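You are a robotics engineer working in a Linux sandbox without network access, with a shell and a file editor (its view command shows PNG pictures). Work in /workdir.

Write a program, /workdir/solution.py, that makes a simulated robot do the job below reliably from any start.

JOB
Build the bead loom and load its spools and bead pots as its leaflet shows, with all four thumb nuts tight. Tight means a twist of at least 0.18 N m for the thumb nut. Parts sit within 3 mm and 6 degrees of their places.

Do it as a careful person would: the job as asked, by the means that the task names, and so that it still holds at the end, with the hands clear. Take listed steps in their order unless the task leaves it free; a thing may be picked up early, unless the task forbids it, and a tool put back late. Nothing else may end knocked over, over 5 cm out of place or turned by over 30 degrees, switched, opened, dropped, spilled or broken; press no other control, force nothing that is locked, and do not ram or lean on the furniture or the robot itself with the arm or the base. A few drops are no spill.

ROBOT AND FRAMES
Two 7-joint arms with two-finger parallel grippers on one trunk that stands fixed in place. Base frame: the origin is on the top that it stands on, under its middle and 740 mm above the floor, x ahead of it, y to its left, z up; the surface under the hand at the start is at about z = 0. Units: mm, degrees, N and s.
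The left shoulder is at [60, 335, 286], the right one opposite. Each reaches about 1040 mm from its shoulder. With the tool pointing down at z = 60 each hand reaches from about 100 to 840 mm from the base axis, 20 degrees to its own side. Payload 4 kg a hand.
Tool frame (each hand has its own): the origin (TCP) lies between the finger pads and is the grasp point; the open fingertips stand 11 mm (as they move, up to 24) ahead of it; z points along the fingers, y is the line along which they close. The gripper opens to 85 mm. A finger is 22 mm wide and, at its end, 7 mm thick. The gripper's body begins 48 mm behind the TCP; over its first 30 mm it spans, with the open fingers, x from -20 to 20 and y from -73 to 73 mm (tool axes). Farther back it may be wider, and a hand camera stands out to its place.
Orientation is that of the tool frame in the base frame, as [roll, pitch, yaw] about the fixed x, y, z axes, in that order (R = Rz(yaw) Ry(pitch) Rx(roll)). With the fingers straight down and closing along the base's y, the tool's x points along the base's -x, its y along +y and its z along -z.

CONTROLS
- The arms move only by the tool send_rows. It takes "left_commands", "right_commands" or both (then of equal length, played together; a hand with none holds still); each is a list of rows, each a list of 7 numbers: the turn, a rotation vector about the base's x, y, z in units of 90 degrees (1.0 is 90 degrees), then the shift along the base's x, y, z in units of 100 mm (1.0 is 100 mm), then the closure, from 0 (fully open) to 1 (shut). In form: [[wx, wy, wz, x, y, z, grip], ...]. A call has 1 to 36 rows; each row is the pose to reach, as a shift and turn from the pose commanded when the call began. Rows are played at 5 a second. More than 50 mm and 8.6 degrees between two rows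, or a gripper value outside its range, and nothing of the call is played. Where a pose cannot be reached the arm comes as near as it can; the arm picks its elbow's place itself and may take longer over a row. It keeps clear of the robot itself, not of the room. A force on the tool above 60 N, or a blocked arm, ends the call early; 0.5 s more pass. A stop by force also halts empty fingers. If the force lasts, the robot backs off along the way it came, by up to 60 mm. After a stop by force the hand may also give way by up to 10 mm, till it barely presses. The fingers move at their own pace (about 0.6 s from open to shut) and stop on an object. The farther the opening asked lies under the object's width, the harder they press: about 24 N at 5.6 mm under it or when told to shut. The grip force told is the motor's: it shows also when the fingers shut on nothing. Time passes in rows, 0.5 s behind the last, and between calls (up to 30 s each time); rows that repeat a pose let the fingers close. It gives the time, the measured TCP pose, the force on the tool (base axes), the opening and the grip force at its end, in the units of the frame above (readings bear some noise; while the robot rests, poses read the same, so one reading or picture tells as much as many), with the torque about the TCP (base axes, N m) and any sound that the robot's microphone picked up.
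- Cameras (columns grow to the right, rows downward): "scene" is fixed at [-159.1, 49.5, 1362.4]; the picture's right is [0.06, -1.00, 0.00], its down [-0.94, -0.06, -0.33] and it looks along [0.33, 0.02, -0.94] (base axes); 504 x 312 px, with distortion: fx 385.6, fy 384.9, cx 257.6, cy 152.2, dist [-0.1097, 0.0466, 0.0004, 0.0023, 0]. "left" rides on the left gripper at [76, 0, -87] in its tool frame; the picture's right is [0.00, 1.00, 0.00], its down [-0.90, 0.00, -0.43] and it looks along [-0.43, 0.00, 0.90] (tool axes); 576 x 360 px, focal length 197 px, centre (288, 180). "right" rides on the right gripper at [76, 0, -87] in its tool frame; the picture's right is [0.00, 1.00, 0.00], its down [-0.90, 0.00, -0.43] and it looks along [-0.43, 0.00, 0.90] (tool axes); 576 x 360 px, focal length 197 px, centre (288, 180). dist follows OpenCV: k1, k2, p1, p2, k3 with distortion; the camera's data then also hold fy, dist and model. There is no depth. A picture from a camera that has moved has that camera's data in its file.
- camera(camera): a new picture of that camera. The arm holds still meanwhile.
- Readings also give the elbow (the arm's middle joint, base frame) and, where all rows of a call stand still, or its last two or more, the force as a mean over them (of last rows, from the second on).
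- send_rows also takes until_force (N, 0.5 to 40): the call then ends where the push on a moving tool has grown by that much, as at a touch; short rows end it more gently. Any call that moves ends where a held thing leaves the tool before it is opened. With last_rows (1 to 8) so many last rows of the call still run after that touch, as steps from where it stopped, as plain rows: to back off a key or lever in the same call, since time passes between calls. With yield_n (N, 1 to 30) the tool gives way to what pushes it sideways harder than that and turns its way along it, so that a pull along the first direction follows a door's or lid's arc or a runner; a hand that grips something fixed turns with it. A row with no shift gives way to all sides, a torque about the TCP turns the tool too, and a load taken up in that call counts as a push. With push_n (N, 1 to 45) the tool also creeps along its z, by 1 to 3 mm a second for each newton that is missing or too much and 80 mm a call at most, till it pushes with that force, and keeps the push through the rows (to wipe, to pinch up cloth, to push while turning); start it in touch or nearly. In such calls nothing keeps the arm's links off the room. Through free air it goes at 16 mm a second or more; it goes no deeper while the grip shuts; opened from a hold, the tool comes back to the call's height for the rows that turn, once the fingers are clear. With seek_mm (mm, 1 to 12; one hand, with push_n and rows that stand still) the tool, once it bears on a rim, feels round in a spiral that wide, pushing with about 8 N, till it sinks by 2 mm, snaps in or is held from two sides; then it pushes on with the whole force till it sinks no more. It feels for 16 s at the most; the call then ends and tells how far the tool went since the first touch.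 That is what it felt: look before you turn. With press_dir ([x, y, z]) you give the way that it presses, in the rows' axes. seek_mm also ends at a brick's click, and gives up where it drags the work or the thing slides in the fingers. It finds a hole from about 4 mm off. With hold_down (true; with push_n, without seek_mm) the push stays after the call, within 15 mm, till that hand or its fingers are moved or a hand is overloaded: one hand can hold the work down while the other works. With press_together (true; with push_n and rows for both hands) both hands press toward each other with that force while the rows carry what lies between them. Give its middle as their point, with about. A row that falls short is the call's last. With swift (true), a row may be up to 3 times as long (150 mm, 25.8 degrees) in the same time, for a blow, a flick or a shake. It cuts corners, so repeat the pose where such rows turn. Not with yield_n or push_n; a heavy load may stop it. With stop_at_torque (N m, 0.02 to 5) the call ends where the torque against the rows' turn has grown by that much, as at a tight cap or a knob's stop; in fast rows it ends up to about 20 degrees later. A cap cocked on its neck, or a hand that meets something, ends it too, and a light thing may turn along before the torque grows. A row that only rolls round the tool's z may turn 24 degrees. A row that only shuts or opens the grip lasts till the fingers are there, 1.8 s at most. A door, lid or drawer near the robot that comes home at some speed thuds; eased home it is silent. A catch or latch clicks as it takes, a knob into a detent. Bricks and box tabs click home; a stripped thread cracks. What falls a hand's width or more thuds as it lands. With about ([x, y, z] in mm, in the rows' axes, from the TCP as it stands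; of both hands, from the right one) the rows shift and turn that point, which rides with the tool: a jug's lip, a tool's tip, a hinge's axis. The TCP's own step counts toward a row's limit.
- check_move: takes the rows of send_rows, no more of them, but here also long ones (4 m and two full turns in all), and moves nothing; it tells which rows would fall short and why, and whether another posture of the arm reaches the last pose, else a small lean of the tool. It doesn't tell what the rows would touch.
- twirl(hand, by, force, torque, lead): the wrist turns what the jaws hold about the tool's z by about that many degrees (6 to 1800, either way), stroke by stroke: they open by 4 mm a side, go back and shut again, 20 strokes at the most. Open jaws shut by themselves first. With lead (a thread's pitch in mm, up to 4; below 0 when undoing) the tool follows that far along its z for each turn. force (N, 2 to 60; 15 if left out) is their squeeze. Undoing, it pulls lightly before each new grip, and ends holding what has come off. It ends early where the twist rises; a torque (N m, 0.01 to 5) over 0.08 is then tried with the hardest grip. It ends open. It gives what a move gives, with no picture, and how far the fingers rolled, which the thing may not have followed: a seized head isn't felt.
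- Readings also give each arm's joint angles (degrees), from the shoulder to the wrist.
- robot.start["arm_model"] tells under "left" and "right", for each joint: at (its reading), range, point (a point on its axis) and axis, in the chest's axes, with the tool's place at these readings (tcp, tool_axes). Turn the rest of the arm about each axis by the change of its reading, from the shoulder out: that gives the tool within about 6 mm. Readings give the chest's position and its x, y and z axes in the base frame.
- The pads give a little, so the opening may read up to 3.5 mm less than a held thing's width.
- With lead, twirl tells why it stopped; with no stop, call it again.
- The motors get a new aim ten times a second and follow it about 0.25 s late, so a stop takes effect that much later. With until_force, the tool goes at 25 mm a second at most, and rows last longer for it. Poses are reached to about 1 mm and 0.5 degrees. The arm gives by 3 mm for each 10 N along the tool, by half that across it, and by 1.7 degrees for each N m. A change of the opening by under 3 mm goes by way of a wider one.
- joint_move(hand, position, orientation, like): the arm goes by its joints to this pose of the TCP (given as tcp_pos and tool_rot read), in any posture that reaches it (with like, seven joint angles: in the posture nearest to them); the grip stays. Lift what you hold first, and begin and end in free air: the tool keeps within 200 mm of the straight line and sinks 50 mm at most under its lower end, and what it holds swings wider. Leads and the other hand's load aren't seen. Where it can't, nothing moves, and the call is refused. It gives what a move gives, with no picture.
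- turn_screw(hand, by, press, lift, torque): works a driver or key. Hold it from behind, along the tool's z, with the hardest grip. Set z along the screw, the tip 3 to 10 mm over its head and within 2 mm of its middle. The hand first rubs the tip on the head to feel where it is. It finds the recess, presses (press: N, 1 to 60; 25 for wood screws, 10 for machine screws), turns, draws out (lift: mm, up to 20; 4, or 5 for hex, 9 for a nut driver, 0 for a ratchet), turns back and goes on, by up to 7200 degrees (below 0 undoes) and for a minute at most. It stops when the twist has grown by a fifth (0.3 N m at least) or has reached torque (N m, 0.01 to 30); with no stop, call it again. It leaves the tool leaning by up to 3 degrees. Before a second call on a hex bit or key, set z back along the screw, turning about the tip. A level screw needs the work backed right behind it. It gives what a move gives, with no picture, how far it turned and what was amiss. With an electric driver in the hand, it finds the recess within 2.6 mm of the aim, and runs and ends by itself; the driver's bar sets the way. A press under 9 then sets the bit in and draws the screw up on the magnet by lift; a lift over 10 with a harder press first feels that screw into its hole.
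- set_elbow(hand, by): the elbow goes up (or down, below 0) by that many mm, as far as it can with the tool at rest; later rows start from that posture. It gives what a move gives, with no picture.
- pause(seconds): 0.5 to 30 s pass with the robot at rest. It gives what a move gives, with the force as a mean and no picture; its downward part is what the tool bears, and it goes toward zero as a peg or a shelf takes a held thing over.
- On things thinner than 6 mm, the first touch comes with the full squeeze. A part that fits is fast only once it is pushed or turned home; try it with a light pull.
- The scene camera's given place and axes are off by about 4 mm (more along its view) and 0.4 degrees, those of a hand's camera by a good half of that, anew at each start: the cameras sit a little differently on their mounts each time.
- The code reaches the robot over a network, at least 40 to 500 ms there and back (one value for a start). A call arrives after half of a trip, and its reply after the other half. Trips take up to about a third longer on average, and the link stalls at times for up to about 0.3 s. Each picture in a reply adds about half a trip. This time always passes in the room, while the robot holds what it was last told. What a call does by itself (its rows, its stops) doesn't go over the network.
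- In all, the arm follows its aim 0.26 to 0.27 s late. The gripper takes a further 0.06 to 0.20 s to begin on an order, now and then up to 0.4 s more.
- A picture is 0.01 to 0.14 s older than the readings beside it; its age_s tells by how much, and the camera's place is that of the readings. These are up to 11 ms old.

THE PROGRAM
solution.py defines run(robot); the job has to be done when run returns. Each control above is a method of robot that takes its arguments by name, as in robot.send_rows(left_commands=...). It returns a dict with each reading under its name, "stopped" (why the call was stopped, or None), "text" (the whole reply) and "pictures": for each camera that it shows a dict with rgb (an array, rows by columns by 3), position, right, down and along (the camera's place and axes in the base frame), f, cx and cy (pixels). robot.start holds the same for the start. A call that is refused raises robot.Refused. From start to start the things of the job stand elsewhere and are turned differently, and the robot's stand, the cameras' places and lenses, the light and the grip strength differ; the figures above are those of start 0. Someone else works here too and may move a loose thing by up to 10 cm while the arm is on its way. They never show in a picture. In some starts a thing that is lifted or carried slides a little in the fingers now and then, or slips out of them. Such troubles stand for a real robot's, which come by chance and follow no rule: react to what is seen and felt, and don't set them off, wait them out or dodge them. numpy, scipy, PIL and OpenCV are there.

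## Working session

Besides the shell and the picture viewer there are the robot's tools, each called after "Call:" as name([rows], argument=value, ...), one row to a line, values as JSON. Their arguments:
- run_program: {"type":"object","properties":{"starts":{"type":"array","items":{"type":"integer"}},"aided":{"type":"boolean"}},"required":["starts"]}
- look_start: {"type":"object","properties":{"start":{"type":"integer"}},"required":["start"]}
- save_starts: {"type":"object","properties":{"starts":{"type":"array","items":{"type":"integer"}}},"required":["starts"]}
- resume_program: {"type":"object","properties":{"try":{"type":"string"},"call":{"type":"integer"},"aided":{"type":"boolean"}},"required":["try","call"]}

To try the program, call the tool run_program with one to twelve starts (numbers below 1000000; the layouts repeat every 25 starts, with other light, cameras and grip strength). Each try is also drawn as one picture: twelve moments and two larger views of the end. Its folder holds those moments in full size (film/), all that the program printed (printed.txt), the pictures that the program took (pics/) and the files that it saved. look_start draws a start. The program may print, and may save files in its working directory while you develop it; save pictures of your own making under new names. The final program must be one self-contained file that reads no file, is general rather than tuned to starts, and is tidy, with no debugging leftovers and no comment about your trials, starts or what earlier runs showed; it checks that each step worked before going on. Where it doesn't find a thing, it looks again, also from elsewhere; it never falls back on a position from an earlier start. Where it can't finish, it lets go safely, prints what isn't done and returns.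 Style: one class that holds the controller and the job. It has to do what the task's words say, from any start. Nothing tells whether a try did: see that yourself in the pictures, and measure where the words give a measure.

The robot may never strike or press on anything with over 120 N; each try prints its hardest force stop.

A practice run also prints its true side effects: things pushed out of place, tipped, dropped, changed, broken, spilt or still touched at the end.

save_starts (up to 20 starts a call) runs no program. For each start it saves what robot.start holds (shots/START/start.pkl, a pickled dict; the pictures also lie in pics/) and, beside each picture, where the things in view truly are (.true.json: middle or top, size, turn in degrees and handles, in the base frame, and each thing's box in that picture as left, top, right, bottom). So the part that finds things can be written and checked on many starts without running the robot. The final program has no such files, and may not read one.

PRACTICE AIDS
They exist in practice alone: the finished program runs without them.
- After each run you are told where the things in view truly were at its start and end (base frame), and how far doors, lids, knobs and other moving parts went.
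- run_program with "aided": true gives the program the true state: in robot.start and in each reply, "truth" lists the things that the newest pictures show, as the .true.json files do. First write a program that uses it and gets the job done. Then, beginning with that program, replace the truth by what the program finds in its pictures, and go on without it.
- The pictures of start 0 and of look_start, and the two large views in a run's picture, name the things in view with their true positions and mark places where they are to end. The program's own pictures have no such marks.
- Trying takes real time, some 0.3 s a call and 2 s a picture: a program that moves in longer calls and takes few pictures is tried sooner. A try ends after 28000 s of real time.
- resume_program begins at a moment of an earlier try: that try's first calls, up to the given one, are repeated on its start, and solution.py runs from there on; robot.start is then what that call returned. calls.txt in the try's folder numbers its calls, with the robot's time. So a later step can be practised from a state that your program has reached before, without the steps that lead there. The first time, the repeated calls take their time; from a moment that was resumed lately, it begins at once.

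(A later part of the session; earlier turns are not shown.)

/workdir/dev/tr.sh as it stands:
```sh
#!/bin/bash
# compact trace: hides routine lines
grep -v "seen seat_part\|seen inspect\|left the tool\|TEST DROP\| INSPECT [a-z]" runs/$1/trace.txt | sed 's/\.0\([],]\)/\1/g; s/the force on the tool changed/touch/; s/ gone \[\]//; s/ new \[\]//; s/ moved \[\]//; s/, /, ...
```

```bash
cd /workdir; for s in 13 15 20; do echo == $s; dev/tr.sh 024_start$s 150 | grep -v "base True\|PICK FAILED\|TRAVEL FAILED\|set_down touch" | awk '{k=$2 $3 $4; if(k!=p) print; p=k}' | grep -v "SEARCH \[[-0-9,]*\] [0-9]* views [-0-9]*$" | sed 's/ had gap.*//; s/it found no way there; nothing moved//' ; done
```

```text
== 13
103 kit True [510. 710.] 21 {} ['left','right'] cpu 47 wall 228
163   DROPPED cheek at [233,622,166]
176   SEARCH [236,621] 58 views 20-23 new ['cheek[210,658,8]t90 0.82']
340 PLAN cheek[210,658,8]t90 left c39=g4+3+1 t0/0 gap50 STAGE 2s
393   SEARCH [179,147] 29 views 38-40 moved ['cheek[181,149,8]t90>cheek[182,153,8]t90']
393 PLAN cheek[182,153,8]t90 right c34=g5+8+6 t45/45 gap85 STAGE 0s
425   REFUSED  [176,136,318] [76,-0,0,123,5,12,-6]
576   SEARCH [431,128] 42 views 56-58 gone ['roller[433,132,12]t0'] new ['roller[375,183,12]t0 0.72']
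598   DROPPED roller at [374,185,160]
614   SEARCH [375,184] 58 views 60-64 new ['roller[340,189,12]t0 0.68']
725   DROPPED comb at [443,674,158]
734   SEARCH [438,657] 45 views 77-80 new ['comb[443,674,9]t0 0.70']
840   DROPPED nut at [157,590,161]
850   SEARCH [154,591] 58 views 93-96 gone ['yellow spool[240,688,18]t0'] new ['yellow spool[213,727,18]t0 0.54','nut[158,591,8]t0 0.81']
1023   DROPPED white pot at [485,548,176]
1041   SEARCH [446,561] 39 views 114-120 new ['white pot[479,512,13]t88 0.57']
1094 PLAN teal pot[327,709,15]t0 left c10=g0+1+1 t15/15 gap45 STAGE 2s
1186 PLAN white pot[479,512,13]t88 left c19=g1+5+5 t43/45 gap45 STAGE 1s
1233   SEARCH [242,168] 28 views 136-138 moved ['white pot[240,168,17]t0>white pot[241,168,15]t0']
1294   SEARCH [332,444] 27 views 146-150 moved ['red pot[334,445,21]t0>red pot[335,446,20]t3']
1320   DROPPED pin at [326,231,185]
1347   SEARCH [326,233] 58 views 152-158 new ['pin[370,244,7]t97 0.71']
1404 PLAN pin NONE 5s
1543 STEP FAILED pin
1565   DROPPED blue spool at [472,270,169]
1585   SEARCH [432,270] 38 views 194-199 new ['blue spool[497,224,13]t90 0.60']
1585 PLAN yellow spool[213,727,18]t0 left c7=g0+5+2 t30/30 gap44 seat[28,50] 0s
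1657   SEARCH [412,379] 29 views 204-208 gone ['yellow spool[409,378,46]t0'] new ['yellow spool[410,378,36]t0 0.59']
1819 PLAN blue spool[497,224,13]t90 left c14=g1+8+5 t45/45 gap38 seat[-28,50] 1s
1899   SEARCH [414,381] 28 views 238-243 gone ['yellow spool[411,379,46]t0'] new ['yellow spool[409,377,36]t0 0.62']
1899   INSPECT FAILED blue spool views 235-243
1959   SEARCH [412,379] 29 views 248-253 gone ['yellow spool[409,378,46]t0'] new ['yellow spool[409,377,36]t0 0.58']
2088   SEARCH [414,381] 28 views 271-276 gone ['yellow spool[410,379,46]t0'] new ['yellow spool[409,377,36]t0 0.57']
2088   INSPECT FAILED blue spool views 268-276
2149   SEARCH [412,379] 29 views 281-286 gone ['yellow spool[409,378,46]t0'] new ['yellow spool[408,378,36]t0 0.61']
2343   INSPECT FAILED blue spool views 311-319
2410   SEARCH [414,381] 28 views 327-332 gone ['yellow spool[411,378,46]t0'] new ['yellow spool[410,377,36]t0 0.61']
2410   INSPECT FAILED blue spool views 324-332
2410 STEP FAILED blue spool
2422 LEFT ['a pin is not in its place','a yellow spool is not in its place']
== 15
123 kit True [460. 560.] 26 {} ['left','right'] cpu 39 wall 264
179   DROPPED cheek at [137,-19,185]
191   SEARCH [148,-20] 57 views 25-28 new ['cheek[139,-26,26]t0 0.70']
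298 PLAN cheek[20,156,26]t0 right c9=g2+2+4 t0/0 gap33 seat[-102,-54] 7s
352   slide insert touch  miss [0,-0,13.2] F [0.4,-1.1,-0.5] gap 16.0
360 PLAN cheek[73,498,26]t0 left c20=g1+10+1 t25/15 gap44 STAGE 22s
446   SEARCH [410,59] 28 views 43-46 moved ['cheek[410,59,26]t0>cheek[411,60,26]t0']
533   SEARCH [325,-7] 44 views 55-57 gone ['roller[321,-7,12]t0'] new ['roller[249,-10,12]t0 0.77']
560   DROPPED roller at [271,459,159]
578   SEARCH [268,458] 60 views 59-63 new ['roller[266,478,12]t0 0.64']
694   DROPPED comb at [206,-5,157]
701   SEARCH [208,-3] 58 views 76-78 new ['comb[206,-6,9]t0 0.85']
816   DROPPED nut at [419,534,166]
826   SEARCH [411,515] 39 views 91-94 new ['nut[423,540,12]t57 0.62']
878 PLAN nut[66,414,8]t0 left c14=g1+7+6 t45/45 gap43 seat[78,-54] 11s
898   REFUSED  [79,422,158] [-21,26,30,135,4,64,20]
898 PLAN nut[423,540,12]t57 left c14=g1+3+9 t13/60 gap43 seat[78,-54] 11s
963 PLAN nut[66,414,8]t0 left c13=g1+7+6 t45/45 gap43 seat[-78,26] 8s
963   REFUSED  [79,422,158] [-21,26,30,135,4,64,-160]
963 PLAN nut[66,414,8]t0 left c14=g1+7+6 t45/45 gap43 seat[-78,26] 8s
989   REFUSED  [53,422,158] [-158,27,-30,135,-4,63,159]
989 PLAN nut[116,548,8]t0 left c14=g1+7+5 t45/45 gap43 seat[-78,26] 8s
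1050 PLAN nut[66,414,8]t0 left c14=g1+7+6 t45/45 gap43 seat[-78,-54] 5s
1067   REFUSED  [53,422,158] [-158,27,-30,135,-4,63,-21]
1067 PLAN nut[66,414,8]t0 left c19=g1+13+5 t45/45 gap43 seat[-78,-54] 10s
1067   REFUSED  [53,422,158] [-158,27,-30,135,-4,63,-21]
1067 PLAN nut[66,414,8]t0 left c21=g1+13+7 t45/45 gap43 seat[-78,-54] 11s
1106   REFUSED  [79,422,158] [-21,26,30,135,4,64,-160]
1106 PLAN nut[66,414,8]t0 left c21=g1+14+6 t45/45 gap43 seat[-78,-54] 11s
1140   REFUSED  [79,422,158] [-21,26,30,135,4,64,20]
1140 PLAN nut[66,414,8]t0 left c38=g1+31+5 t45/45 gap43 seat[-78,-54] 18s
1140   REFUSED  [79,422,158] [-21,26,30,135,4,64,-160]
1140 PLAN nut[66,414,8]t0 left c39=g1+31+7 t45/45 gap43 seat[-78,-54] 20s
1202   REFUSED  [53,422,158] [-158,27,-30,135,-4,63,159]
1202 PLAN nut[66,414,8]t0 left c67=g1+61+6 t45/45 gap43 seat[-78,-54] 21s
1229   REFUSED  [79,422,158] [-21,26,30,135,4,64,20]
1229 PLAN nut[66,414,8]t0 left c67=g1+61+5 t45/45 gap43 seat[-78,-54] 20s
1266   REFUSED  [79,422,158] [-21,26,30,135,4,64,-160]
1266 PLAN nut[66,414,8]t0 left c69=g1+61+7 t45/45 gap43 seat[-78,-54] 21s
1298   REFUSED  [53,422,158] [-158,27,-30,135,-4,63,159]
1298 PLAN nut[66,414,8]t0 left c109=g1+103+6 t45/45 gap43 seat[-78,-54] 22s
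1326   REFUSED  [79,422,158] [-21,26,30,135,4,64,20]
1326 PLAN nut[66,414,8]t0 left c109=g1+103+5 t45/45 gap43 seat[-78,-54] 21s
1364   REFUSED  [79,422,158] [-21,26,30,135,4,64,-160]
1364 PLAN nut[66,414,8]t0 left c111=g1+103+7 t45/45 gap43 seat[-78,-54] 21s
1396   REFUSED  [53,422,158] [-158,27,-30,135,-4,63,159]
1396 PLAN nut[66,414,8]t0 left c163=g1+157+6 t45/45 gap43 seat[-78,-54] 21s
1424   REFUSED  [79,422,158] [-21,26,30,135,4,64,20]
1424 STEP FAILED nut
1449   DROPPED teal pot at [424,216,178]
1465   SEARCH [378,214] 38 views 108-113 new ['teal pot[404,204,15]t0 0.53']
1481   seen pick_up 114 0.47=0.67x0.49 n72 [-0,0.2] 0.0
1561 PLAN white pot[224,575,16]t0 left c18=g1+6+3 t31/30 gap45 STAGE 5s
1624   SEARCH [350,18] 28 views 124-126 moved ['white pot[349,18,17]t0>white pot[350,19,15]t0']
1705   DROPPED pin at [178,424,186]
1743   SEARCH [179,426] 57 views 135-141 new ['pin[175,433,31]t0 0.68']
1791 PLAN pin[61,255,31]t0 right c8=g1+3+4 t30/30 gap23 seat[28,50] 1s
1907   DROPPED blue spool at [423,159,171]
1935   SEARCH [378,161] 38 views 159-165 new ['blue spool[423,159,18]t0 0.71']
2027 LEFT ['a nut is not in its place']
== 20
107 kit True [508. 710.] 21 {} ['left','right'] cpu 60 wall 299
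168   DROPPED cheek at [173,618,170]
176   SEARCH [174,621] 58 views 20-22 gone ['nut[206,712,8]t0'] new ['cheek[169,701,22]t90 0.50']
350 PLAN cheek[169,701,22]t90 left c40=g5+3+1 t15/15 gap85 STAGE 2s
369   seen pick_up 35 0.55=0.58x0.90 n131 [1.7,-0.2] 1.0
385   SEARCH [173,672] 31 views 36-38 gone ['cheek[169,701,22]t90'] new ['nut[211,715,8]t0 0.73','cheek[149,698,8]t90 0.78']
385 PLAN cheek[149,698,8]t90 left c49=g9+8+0 t0/0 gap85 STAGE 2s
417   SEARCH [153,672] 31 views 40-42 moved ['cheek[149,698,8]t90>cheek[147,699,8]t90']
417 PLAN cheek[147,699,8]t90 left c60=g9+17+3 t30/30 gap33 STAGE 2s
470   SEARCH [118,648] 30 views 45-47 moved ['cheek[118,645,8]t90>cheek[121,641,8]t90']
470 PLAN cheek[121,641,8]t90 left c44=g4+1+0 t0/0 gap85 STAGE 1s
510 PLAN cheek[118,645,8]t90 left c52=g4+1+0 t0/0 gap85 STAGE 1s
551 PLAN cheek[118,644,8]t90 left c60=g4+1+0 t0/0 gap85 STAGE 1s
590 PLAN cheek[119,645,8]t90 left c68=g4+1+0 t0/0 gap85 STAGE 1s
630 PLAN cheek[118,645,8]t90 left c76=g4+1+0 t0/0 gap85 STAGE 1s
669 PLAN cheek[118,645,8]t90 left c84=g4+1+0 t0/0 gap85 STAGE 1s
710 PLAN cheek[118,645,8]t90 left c92=g4+1+0 t0/0 gap85 STAGE 1s
750 PLAN cheek[118,646,8]t90 left c100=g4+1+0 t0/0 gap85 STAGE 1s
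762   slide pick_up touch  miss [-0.3,0.6,2.3] F [0.3,-0.4,0.5] gap 85.0
772   SEARCH [118,643] 41 views 84-86 gone ['cheek[118,646,8]t90'] new ['cheek[44,642,8]t90 0.81']
772 PLAN cheek[44,642,8]t90 left c36=g4+1+0 t0/0 gap85 STAGE 1s
821 PLAN cheek[117,645,8]t90 left c35=g5+3+10 t30/60 gap85 STAGE 1s
966   DROPPED roller at [395,604,162]
984   SEARCH [392,605] 58 views 107-112 new ['roller[395,604,12]t0 0.64']
1097   DROPPED comb at [371,668,157]
1110   SEARCH [372,647] 49 views 125-128 new ['comb[372,668,9]t0 0.75']
1235   DROPPED nut at [275,602,162]
1271   SEARCH [276,602] 62 views 141-148 new ['nut[275,602,8]t0 0.68']
1386 PLAN nut[254,267,13]t90 right c33=g2+9+1 t16/18 gap52 STAGE 7s
1443   SEARCH [357,164] 29 views 163-165 moved ['nut[359,167,12]t57>nut[355,166,12]t57']
1443 PLAN nut[355,166,12]t57 left c5=g0+3+3 t27/30 gap43 seat[-78,26] 0s
1485   slide insert touch  miss [0.1,-0.2,9.1] F [-0.1,-0.6,-1.1] gap 24.1
1485   SEEK it sank and bears again,or is held from two sidese ['first touch: [-0.4,0,-6]']
1514   DROPPED red pot at [474,316,175]
1535   SEARCH [428,319] 35 views 171-176 new ['red pot[475,312,16]t0 0.65']
1676   SEARCH [335,444] 27 views 192-197 moved ['red pot[334,444,21]t0>red pot[334,445,19]t2']
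1697   DROPPED pin at [256,150,188]
1708   SEARCH [255,153] 59 views 199-202 new ['pin[256,151,31]t0 0.72']
1746   slide insert touch  miss [-0.2,0.1,14.5] F [0.1,0,-0.4] gap 5.9
1746   SEEK  [' first touch: [0.1,1.1,-2.2]']
1768   slide let_go  miss [4.5,0.9,-2.1] F [-0.3,-0.3,-0.2] gap 22.7
1840   DROPPED blue spool at [210,101,170]
1848   SEARCH [208,99] 61 views 215-217 new ['blue spool[209,101,18]t0 0.68']
1941 LEFT []
```

```bash
cd /workdir && wc -l src/*.py dev/*.py && cat dev/opt.json && cat src/a_geom.py src/b_parts.py
```

```text
   154 src/a_geom.py
   125 src/b_parts.py
   146 src/c_arm.py
    98 src/d_view.py
   163 src/e_fit.py
   231 src/f_find.py
    97 src/g_grip.py
   317 src/m_class.py
   141 src/n_search.py
   145 src/p_plan.py
   326 src/r_job.py
    16 dev/allparts.py
     1 dev/am1.py
    12 dev/collate.py
    22 dev/e1.py
    38 dev/e2.py
    20 dev/e3.py
    18 dev/e4.py
    18 dev/e5.py
     8 dev/e6.py
    16 dev/e7.py
    27 dev/e8.py
    11 dev/e9.py
     6 dev/ed.py
    10 dev/fake.py
   122 dev/job_tail.py
    25 dev/kin0.py
    23 dev/leaf.py
    32 dev/lib0.py
    39 dev/load.py
   111 dev/meas.py
    38 dev/mech.py
    18 dev/rect.py
    39 dev/rl.py
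     6 dev/sheet.py
    18 dev/survey_tail.py
     3 dev/t1.py
    22 dev/t10.py
    11 dev/t11.py
    13 dev/t12.py
    14 dev/t13.py
    33 dev/t14.py
    13 dev/t15.py
    10 dev/t16.py
    17 dev/t17.py
    21 dev/t18.py
    16 dev/t19.py
    15 dev/t2.py
     5 dev/t20.py
    11 dev/t21.py
    40 dev/t3.py
    17 dev/t4.py
    17 dev/t5.py
    18 dev/t6.py
    10 dev/t7.py
    11 dev/t8.py
    16 dev/t9.py
     8 dev/t_mat.py
    12 dev/t_survey.py
     9 dev/u1.py
     7 dev/u2.py
    21 dev/u3.py
     9 dev/u4.py
    13 dev/u5.py
    14 dev/u6.py
     8 dev/u7.py
     9 dev/w1.py
    10 dev/w2.py
    23 dev/w3.py
    10 dev/w4.py
     3 dev/w5.py
    22 dev/w6.py
     9 dev/w7.py
   198 dev/x1.py
   203 dev/x2.py
    10 dev/x3.py
  3568 total
{"skip_nuts":1,"go_on":1,"drop":["cheek","roller","comb","nut","pot","pin","spool"]}
"""Builds the bead loom and loads its bead pots and spools as its leaflet shows.

Units are mm, degrees and N. A pose is a 4 x 4 matrix in the robot's base frame.
"""
from collections import Counter
from functools import cache
from itertools import islice, product
from types import SimpleNamespace

import cv2
import numpy as np
from scipy import ndimage
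from scipy.sparse.csgraph import dijkstra
from scipy.spatial import KDTree
from scipy.spatial.transform import Rotation

# ---------------------------------------------------------------- geometry


def pose(shift=(0, 0, 0), turn=(0, 0, 0)):
    """The pose with this position and this rotation vector."""
    m = np.eye(4)
    m[:3, :3] = Rotation.from_rotvec(turn, degrees=True).as_matrix()
    m[:3, 3] = shift
    return m


def spin(yaw):
    return pose(turn=(0, 0, yaw))


def pitch(angle):
    return pose(turn=(0, angle, 0))


def raised(m, height):
    """A pose, or each of many, moved straight up."""
    m = m.copy()
    m[..., 2, 3] += height
    return m


def inverse(m):
    return np.linalg.inv(m)


def carry(m, points):
    """Points taken out of the frame m (or out of each of many)."""
    return np.asarray(points, float) @ np.swapaxes(m[..., :3, :3], -1, -2) + m[..., None, :3, 3]


def turn_between(a, b):
    """The rotation vector, in base axes, that turns the pose a into b."""
    return Rotation.from_matrix(b[..., :3, :3] @ np.swapaxes(a[..., :3, :3], -1, -2)).as_rotvec(degrees=True)


def norm(v):
    return np.linalg.norm(v, axis=-1)


def grid(*axes):
    return np.stack(np.meshgrid(*axes, indexing='ij'), -1).reshape(-1, len(axes)).astype(float)


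def span(low, high, step):
    """Evenly spread values from low to high, at most step apart."""
    return np.linspace(low, high, int(np.ceil((high - low) / step)) + 1)


def box(low, high, stuff):
    low, high = np.array(low, float), np.array(high, float)
    return SimpleNamespace(round=False, centre=(low + high) / 2, half=(high - low) / 2, stuff=stuff)


def rod(radius, z0, z1, stuff, x=0, y=0):
    """A cylinder along z."""
    return SimpleNamespace(round=True, centre=np.array([x, y, (z0 + z1) / 2]),
                           half=np.array([radius, radius, (z1 - z0) / 2]), stuff=stuff)


def inside(solids, points):
    found = np.zeros(len(points), bool)
    for s in solids:
        d = np.abs(points - s.centre)
        if s.round:
            found |= (norm(d[:, :2]) < s.half[0]) & (d[:, 2] < s.half[2])
        else:
            found |= (d < s.half).all(1)
    return found


def ray_entry(s, eye, rays, shrink=0.0):
    """Where each ray eye + t * ray enters the solid, as t; infinite where it misses."""
    origin, half = eye - s.centre, s.half - shrink
    rays = np.where(np.abs(rays) < 1e-9, 1e-9, rays)
    a, b = (-half - origin) / rays, (half - origin) / rays
    near, far = np.minimum(a, b), np.maximum(a, b)
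    if s.round:
        square = (rays[:, :2] ** 2).sum(1)
        middle = -(rays[:, :2] @ origin[:2]) / square
        chord = np.sqrt(np.maximum(middle ** 2 - (origin[:2] @ origin[:2] - half[0] ** 2) / square, 0))
        enter, leave = np.maximum(middle - chord, near[:, 2]), np.minimum(middle + chord, far[:, 2])
    else:
        enter, leave = near.max(1), far.min(1)
    return np.where((enter < leave) & (enter > 0), enter, np.inf)


def skin(s, step):
    """Points all over a solid's surface."""
    z = span(-s.half[2], s.half[2], step)
    if not s.round:
        points = grid(span(-s.half[0], s.half[0], step), span(-s.half[1], s.half[1], step), z)
        return s.centre + points[(np.abs(points) > s.half - 1e-6).any(1)]
    rings = [(s.half[0], h) for h in z] + [(r, h) for r in span(0, s.half[0], step)[:-1] for h in z[[0, -1]]]
    return s.centre + np.vstack([circle(r, max(int(2 * np.pi * r / step), 8))[0] + (0, 0, h) for r, h in rings])


def prism(profile, half, step):
    """Points all over a body with this outline in y and z, from -half to half in x."""
    profile = np.array(profile, np.float32)
    rim = np.vstack([np.linspace(a, b, int(norm(b - a) / step) + 1, endpoint=False)
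                     for a, b in zip(profile, np.roll(profile, -1, 0))])
    face = grid(*(span(low, high, step) for low, high in zip(profile.min(0), profile.max(0))))
    face = face[[cv2.pointPolygonTest(profile, point, False) > 0 for point in face]]
    return np.vstack([np.insert(rim, 0, x, 1) for x in span(-half, half, step)] + [np.insert(face, 0, x, 1) for x in (-half, half)])


def circle(radius, count):
    """Points round the z axis, with their tangents and outward directions."""
    angle = (np.arange(count) + 0.5) * 2 * np.pi / count
    out = np.c_[np.cos(angle), np.sin(angle), np.zeros(count)]
    return radius * out, np.cross((0, 0, 1), out), out


def sharp_edges(solids, step):
    """Points on the outer edges of a body made of solids, with their tangents."""
    found = []
    for s in solids:
        if s.round:
            points, along, out = circle(s.half[0], max(int(2 * np.pi * s.half[0] / step), 8))
            found += [(s.centre + points + (0, 0, z), along, out, np.cross(out, along))
                      for z in (-s.half[2], s.half[2])]
            continue
        for axis in range(3):
            along, u, v = np.roll(np.eye(3), -axis, 0)
            count = max(int(2 * s.half[axis] / step), 2)
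            line = s.centre + np.outer((np.arange(count) + 0.5) / count * 2 - 1, along * s.half)
            found += [(line + (i * u + j * v) * s.half, *np.tile([[along], [u], [v]], (1, count, 1)))
                      for i in (-1, 1) for j in (-1, 1)]
    points, along, u, v = (np.vstack(column) for column in zip(*found))
    filled = sum(inside(solids, points + 0.3 * (i * u + j * v)).astype(int) for i in (-1, 1) for j in (-1, 1))
    return points[filled % 2 == 1], along[filled % 2 == 1]


# ---------------------------------------------------------------- the kit


def shape(solids, holes=(), grips=(), lifts=(), rests=((0, 0, 0),), leans=(), tips=(), flips=(), step=3.0, round_about_z=False):
    """The model of a part.

    holes: (x, y, z, radius) of each hole's mouth.
    grips: (point, closing axis, width, how far the fingertips go past the point).
    lifts: more such grips, good only for taking it out of a tight place.
    rests: the turns in which it can lie; the first one is upright.
    leans: the turns in which it may lean on something.
    tips: the turns from which it falls into the nearest rest when it is let go.
    flips: the poses, other than turns about z of a round part, in which it looks the same.
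    """
    points, along = sharp_edges([s for s in solids if s.stuff != 'coil'], step)
    for x, y, z, radius in holes:
        rim, tangent, _ = circle(radius, max(int(2 * np.pi * radius / step), 10))
        points, along = np.vstack([points, rim + (x, y, z)]), np.vstack([along, tangent])
    cloud = np.vstack([skin(s, 1.4 * step) for s in solids])
    middle = (cloud.min(0) + cloud.max(0)) / 2
    core = grid(*(span(low + 1, high - 1, step) for low, high in zip(cloud.min(0), cloud.max(0))))

    def laid(turns):
        poses = [pose(turn=turn) @ pose(-middle) for turn in turns]
        return [raised(m, -carry(m, cloud)[:, 2].min()) for m in poses]

    return SimpleNamespace(solids=solids, holes=holes, grips=grips, lifts=lifts, edge_points=points, edge_along=along,
                           cloud=cloud, core=core[inside(solids, core)], middle=middle,
                           radius=norm(cloud - middle).max(), step=step, rests=laid(rests), leans=laid(leans), tips=laid(tips),
                           flips=[np.eye(4), *flips], round=round_about_z)


def pot(colour):
    return shape([rod(13, 0, 25, colour), rod(14, 25, 31, colour)],
                 grips=[((0, 0, 26), Y, 28, 12)], lifts=[((0, 0, 15.5), Z, 31, 6)],
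                 rests=[(0, 0, 0), (0, 88, 0), (0, 180, 0)], round_about_z=True)


def spool(colour):
    return shape([rod(13.5, 0, 2, 'white'), rod(12, 2, 34, colour), rod(13.5, 34, 36, 'white')],
                 holes=[(0, 0, 0, 3.5), (0, 0, 36, 3.5)],
                 grips=[((0, 0, 32), Y, 26.5, 16)], lifts=[((0, 0, 18), Z, 36, 6)],
                 rests=[(0, 0, 0), (0, 90, 0)], flips=[pose((0, 0, 36), (0, 180, 0))], round_about_z=True)


X, Y, Z = np.eye(3)
STUDS = [(u, v) for u in (78, -78) for v in (26, -54)]
SHAPES = {
    'base': shape([box((-145, -70, 0), (145, 70, 18), 'wood')]
                  + [rod(3, 18, 94, 'steel', u, v) for u, v in STUDS]
                  + [rod(3, 18, 30, 'wood', u / 78 * 102, v) for u, v in STUDS],
                  holes=[(u, -26, 18, 14.5) for u in (-40, 0, 40)] + [(u, 50, 18, 4.1) for u in (-28, 28)], step=4.5),
    'rack': shape([box((-140, -16, 0), (140, 16, 14), 'wood')]
                  + [rod(2.3, 14, 20, 'steel', u, 0) for u in (-81, -27, 27, 81)],
                  holes=[(u, 0, 14, 4.1) for u in (-122, 122)], flips=[spin(180)], step=4.5),
    'cheek': shape([box((-35.5, -8, 0), (-13.5, 8, 52), 'walnut'), box((-13.5, -8, 0), (15, 8, 35), 'walnut'),
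                    box((15, -8, 0), (24, 8, 23), 'walnut'), box((24, -8, 0), (35.5, 8, 35), 'walnut')],
                   holes=[(-24.5, 0, 52, 3.45), (-0.5, 0, 35, 3.45)],
                   grips=[((-24.5, 0, 36), Y, 16, 16), ((-24.5, 0, 44), Y, 16, 6), ((-4, 0, 26), Y, 16, 12)],
                   lifts=[((0, 0, 24), X, 71, 6), ((-24.5, 0, 46), X, 22, 6), ((29.5, 0, 28), Y, 16, 8)],
                   rests=[(0, 0, 0), (90, 0, 0), (-90, 0, 0), (0, -90, 0), (0, 90, 0), (0, 160.9, 0)]),
    'roller': shape([rod(10, -30.5, 30.5, 'wood'), rod(4, -52, 52, 'steel'),
                     rod(12.3, 52, 62.5, 'black'), rod(12.3, -62.5, -52, 'black')],
                    grips=[((0, 0, z), Y, 20, 6) for z in (0, -16, 16)],
                    rests=[(0, 90, 0)], flips=[pitch(180)], round_about_z=True),
    'comb': shape([box((-10, -52, 0), (10, 52, 12), 'wood'), box((-3.5, -26, 12), (3.5, 26, 19), 'coil')],
                  holes=[(0, y, z, 3.5) for y in (-40, 40) for z in (0, 12)],
                  grips=[((0, y, 6), X, 20, 3.5) for y in (0, -18, 18)] + [((0, y, 9), X, 20, 3) for y in (0, -18, 18)],
                  lifts=[((0, y, 16.5), X, 7.2, 2.4) for y in (0, -14, 14)]
                  + [((0, 0, 9.5), Z, 19, 6), ((-0.25, 0, 6.25), pitch(-133)[:3, 0], 23, 6)],
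                  rests=[(0, 0, 0), (0, 90, 0), (0, 133, 0)], tips=[(0, 42, 0), (0, 108, 0)], flips=[spin(180)]),
    'nut': shape([rod(9, 0, 6, 'brass'), rod(12.9, 6, 16, 'brass')], holes=[(0, 0, 0, 3), (0, 0, 16, 3)],
                 grips=[((0, 0, z), Y, 25.7, depth) for z, depth in ((11, 4.5), (8.5, 3), (13, 3))], lifts=[((0, 0, 8), Z, 16, 6)],
                 rests=[(0, 0, 0), (0, 57, 0), (0, 90, 0), (0, 180, 0)], leans=[(0, 28, 0), (0, 140, 0)],
                 step=2.5, round_about_z=True),
    'pin': shape([rod(3.4, 0, 13, 'steel'), rod(8, 13, 23, 'black'), rod(3, 23, 62, 'steel')],
                 grips=[((0, 0, 44), Y, 6, 13), ((0, 0, 21.5), Y, 16, 4)], lifts=[((0, 0, 18), Y, 16, 4), ((0, 0, 31), Z, 62, 3)],
                 rests=[(0, 0, 0), (0, 97, 0)], leans=[(0, 72, 0), (0, 45, 0)], step=2.0, round_about_z=True),
    'leaflet': shape([box((6, -210, -2), (303, 210, 0), 'white')], step=9.0),
    'red pot': pot('red'), 'white pot': pot('white'), 'teal pot': pot('teal'),
    'blue spool': spool('blue'), 'yellow spool': spool('yellow'),
}

# Each stuff's brightness, red less green and green less blue (logarithms, from the green mat's), and their spread.
COLOURS = {
    'mat': ((-0.2, 0, 0), (0.7, 0.03, 0.04)),
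    'grey mat': ((0, 0.06, -0.04), (0.7, 0.03, 0.05)),
    'wood': ((-0.1, 0.23, 0.18), (0.6, 0.045, 0.07)),
    'walnut': ((-0.8, 0.44, 0.21), (0.6, 0.075, 0.11)),
    'brass': ((-0.45, 0.23, 0.54), (0.7, 0.05, 0.12)),
    'steel': ((-0.3, 0.11, 0.02), (0.6, 0.09, 0.15)),
    'coil': ((-0.3, 0.14, 0), (0.4, 0.05, 0.08)),
    'black': ((-1.15, 0.08, -0.04), (0.4, 0.06, 0.11)),
    'white': ((0.3, 0.065, -0.095), (0.4, 0.02, 0.03)),
    'yellow': ((-0.3, 0.28, 0.78), (0.5, 0.04, 0.2)),
    'red': ((-0.7, 1.0, 0), (0.5, 0.3, 0.07)),
    'teal': ((-0.55, -0.7, -0.12), (0.45, 0.25, 0.06)),
    'blue': ((-0.8, -0.3, -0.5), (0.55, 0.12, 0.12)),
}

# The leaflet's steps: the part, its seat on the loom's base, and how far it slides down into it.
STEPS = [
    [('cheek', pose((u / 78 * 102.5, v, 18), (0, 0, 0 if u > 0 else 180)), 76) for u, v in STUDS],
    [('roller', pose((u, -14, 45), (90, 0, 0)), 12) for u in (122, -122)],
    [('comb', pose((u, -14, 70)), 24) for u in (78, -78)],
    [('nut', pose((u, v, 82)), 5.6) for u, v in STUDS],
    [(name, pose((u, -26, 6)), 12) for name, u in (('red pot', -40), ('white pot', 0), ('teal pot', 40))],
    [('pin', pose((u, 50, 5)), 13) for u in (-28, 28)],
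    [(name, pose((u, 50, 28)), 39) for name, u in (('blue spool', -28), ('yellow spool', 28))],
]
STEPS = [[SimpleNamespace(kind=kind, seat=seat, depth=depth, number=number)
          for number, (kind, seat, depth) in enumerate(step)] for step in STEPS]
KIT = Counter(place.kind for step in STEPS for place in step)
THREAD = 6.4    # a nut slides down its stud to this height above its seat; the rest takes turning
RUN_DOWN = 1980     # degrees by which a nut can be turned briskly, of about 2160
STROKE = 70     # degrees a time, for the rest
LIGHT_GRIP = 22     # the gap to ask for on a nut that is being spun
TWIST = 0.25    # N m, well over the 0.18 that count as tight

# The room, from the far left corner of the green mat.
MAT = (330, 605)
WALLS = (230, 39)
LEAFLETS = [pose((5, y, 0), (0, -60, 0)) for y in (-306, -903)]     # roughly
NEIGHBOUR = -640    # the things of another job lie to the right of this
```

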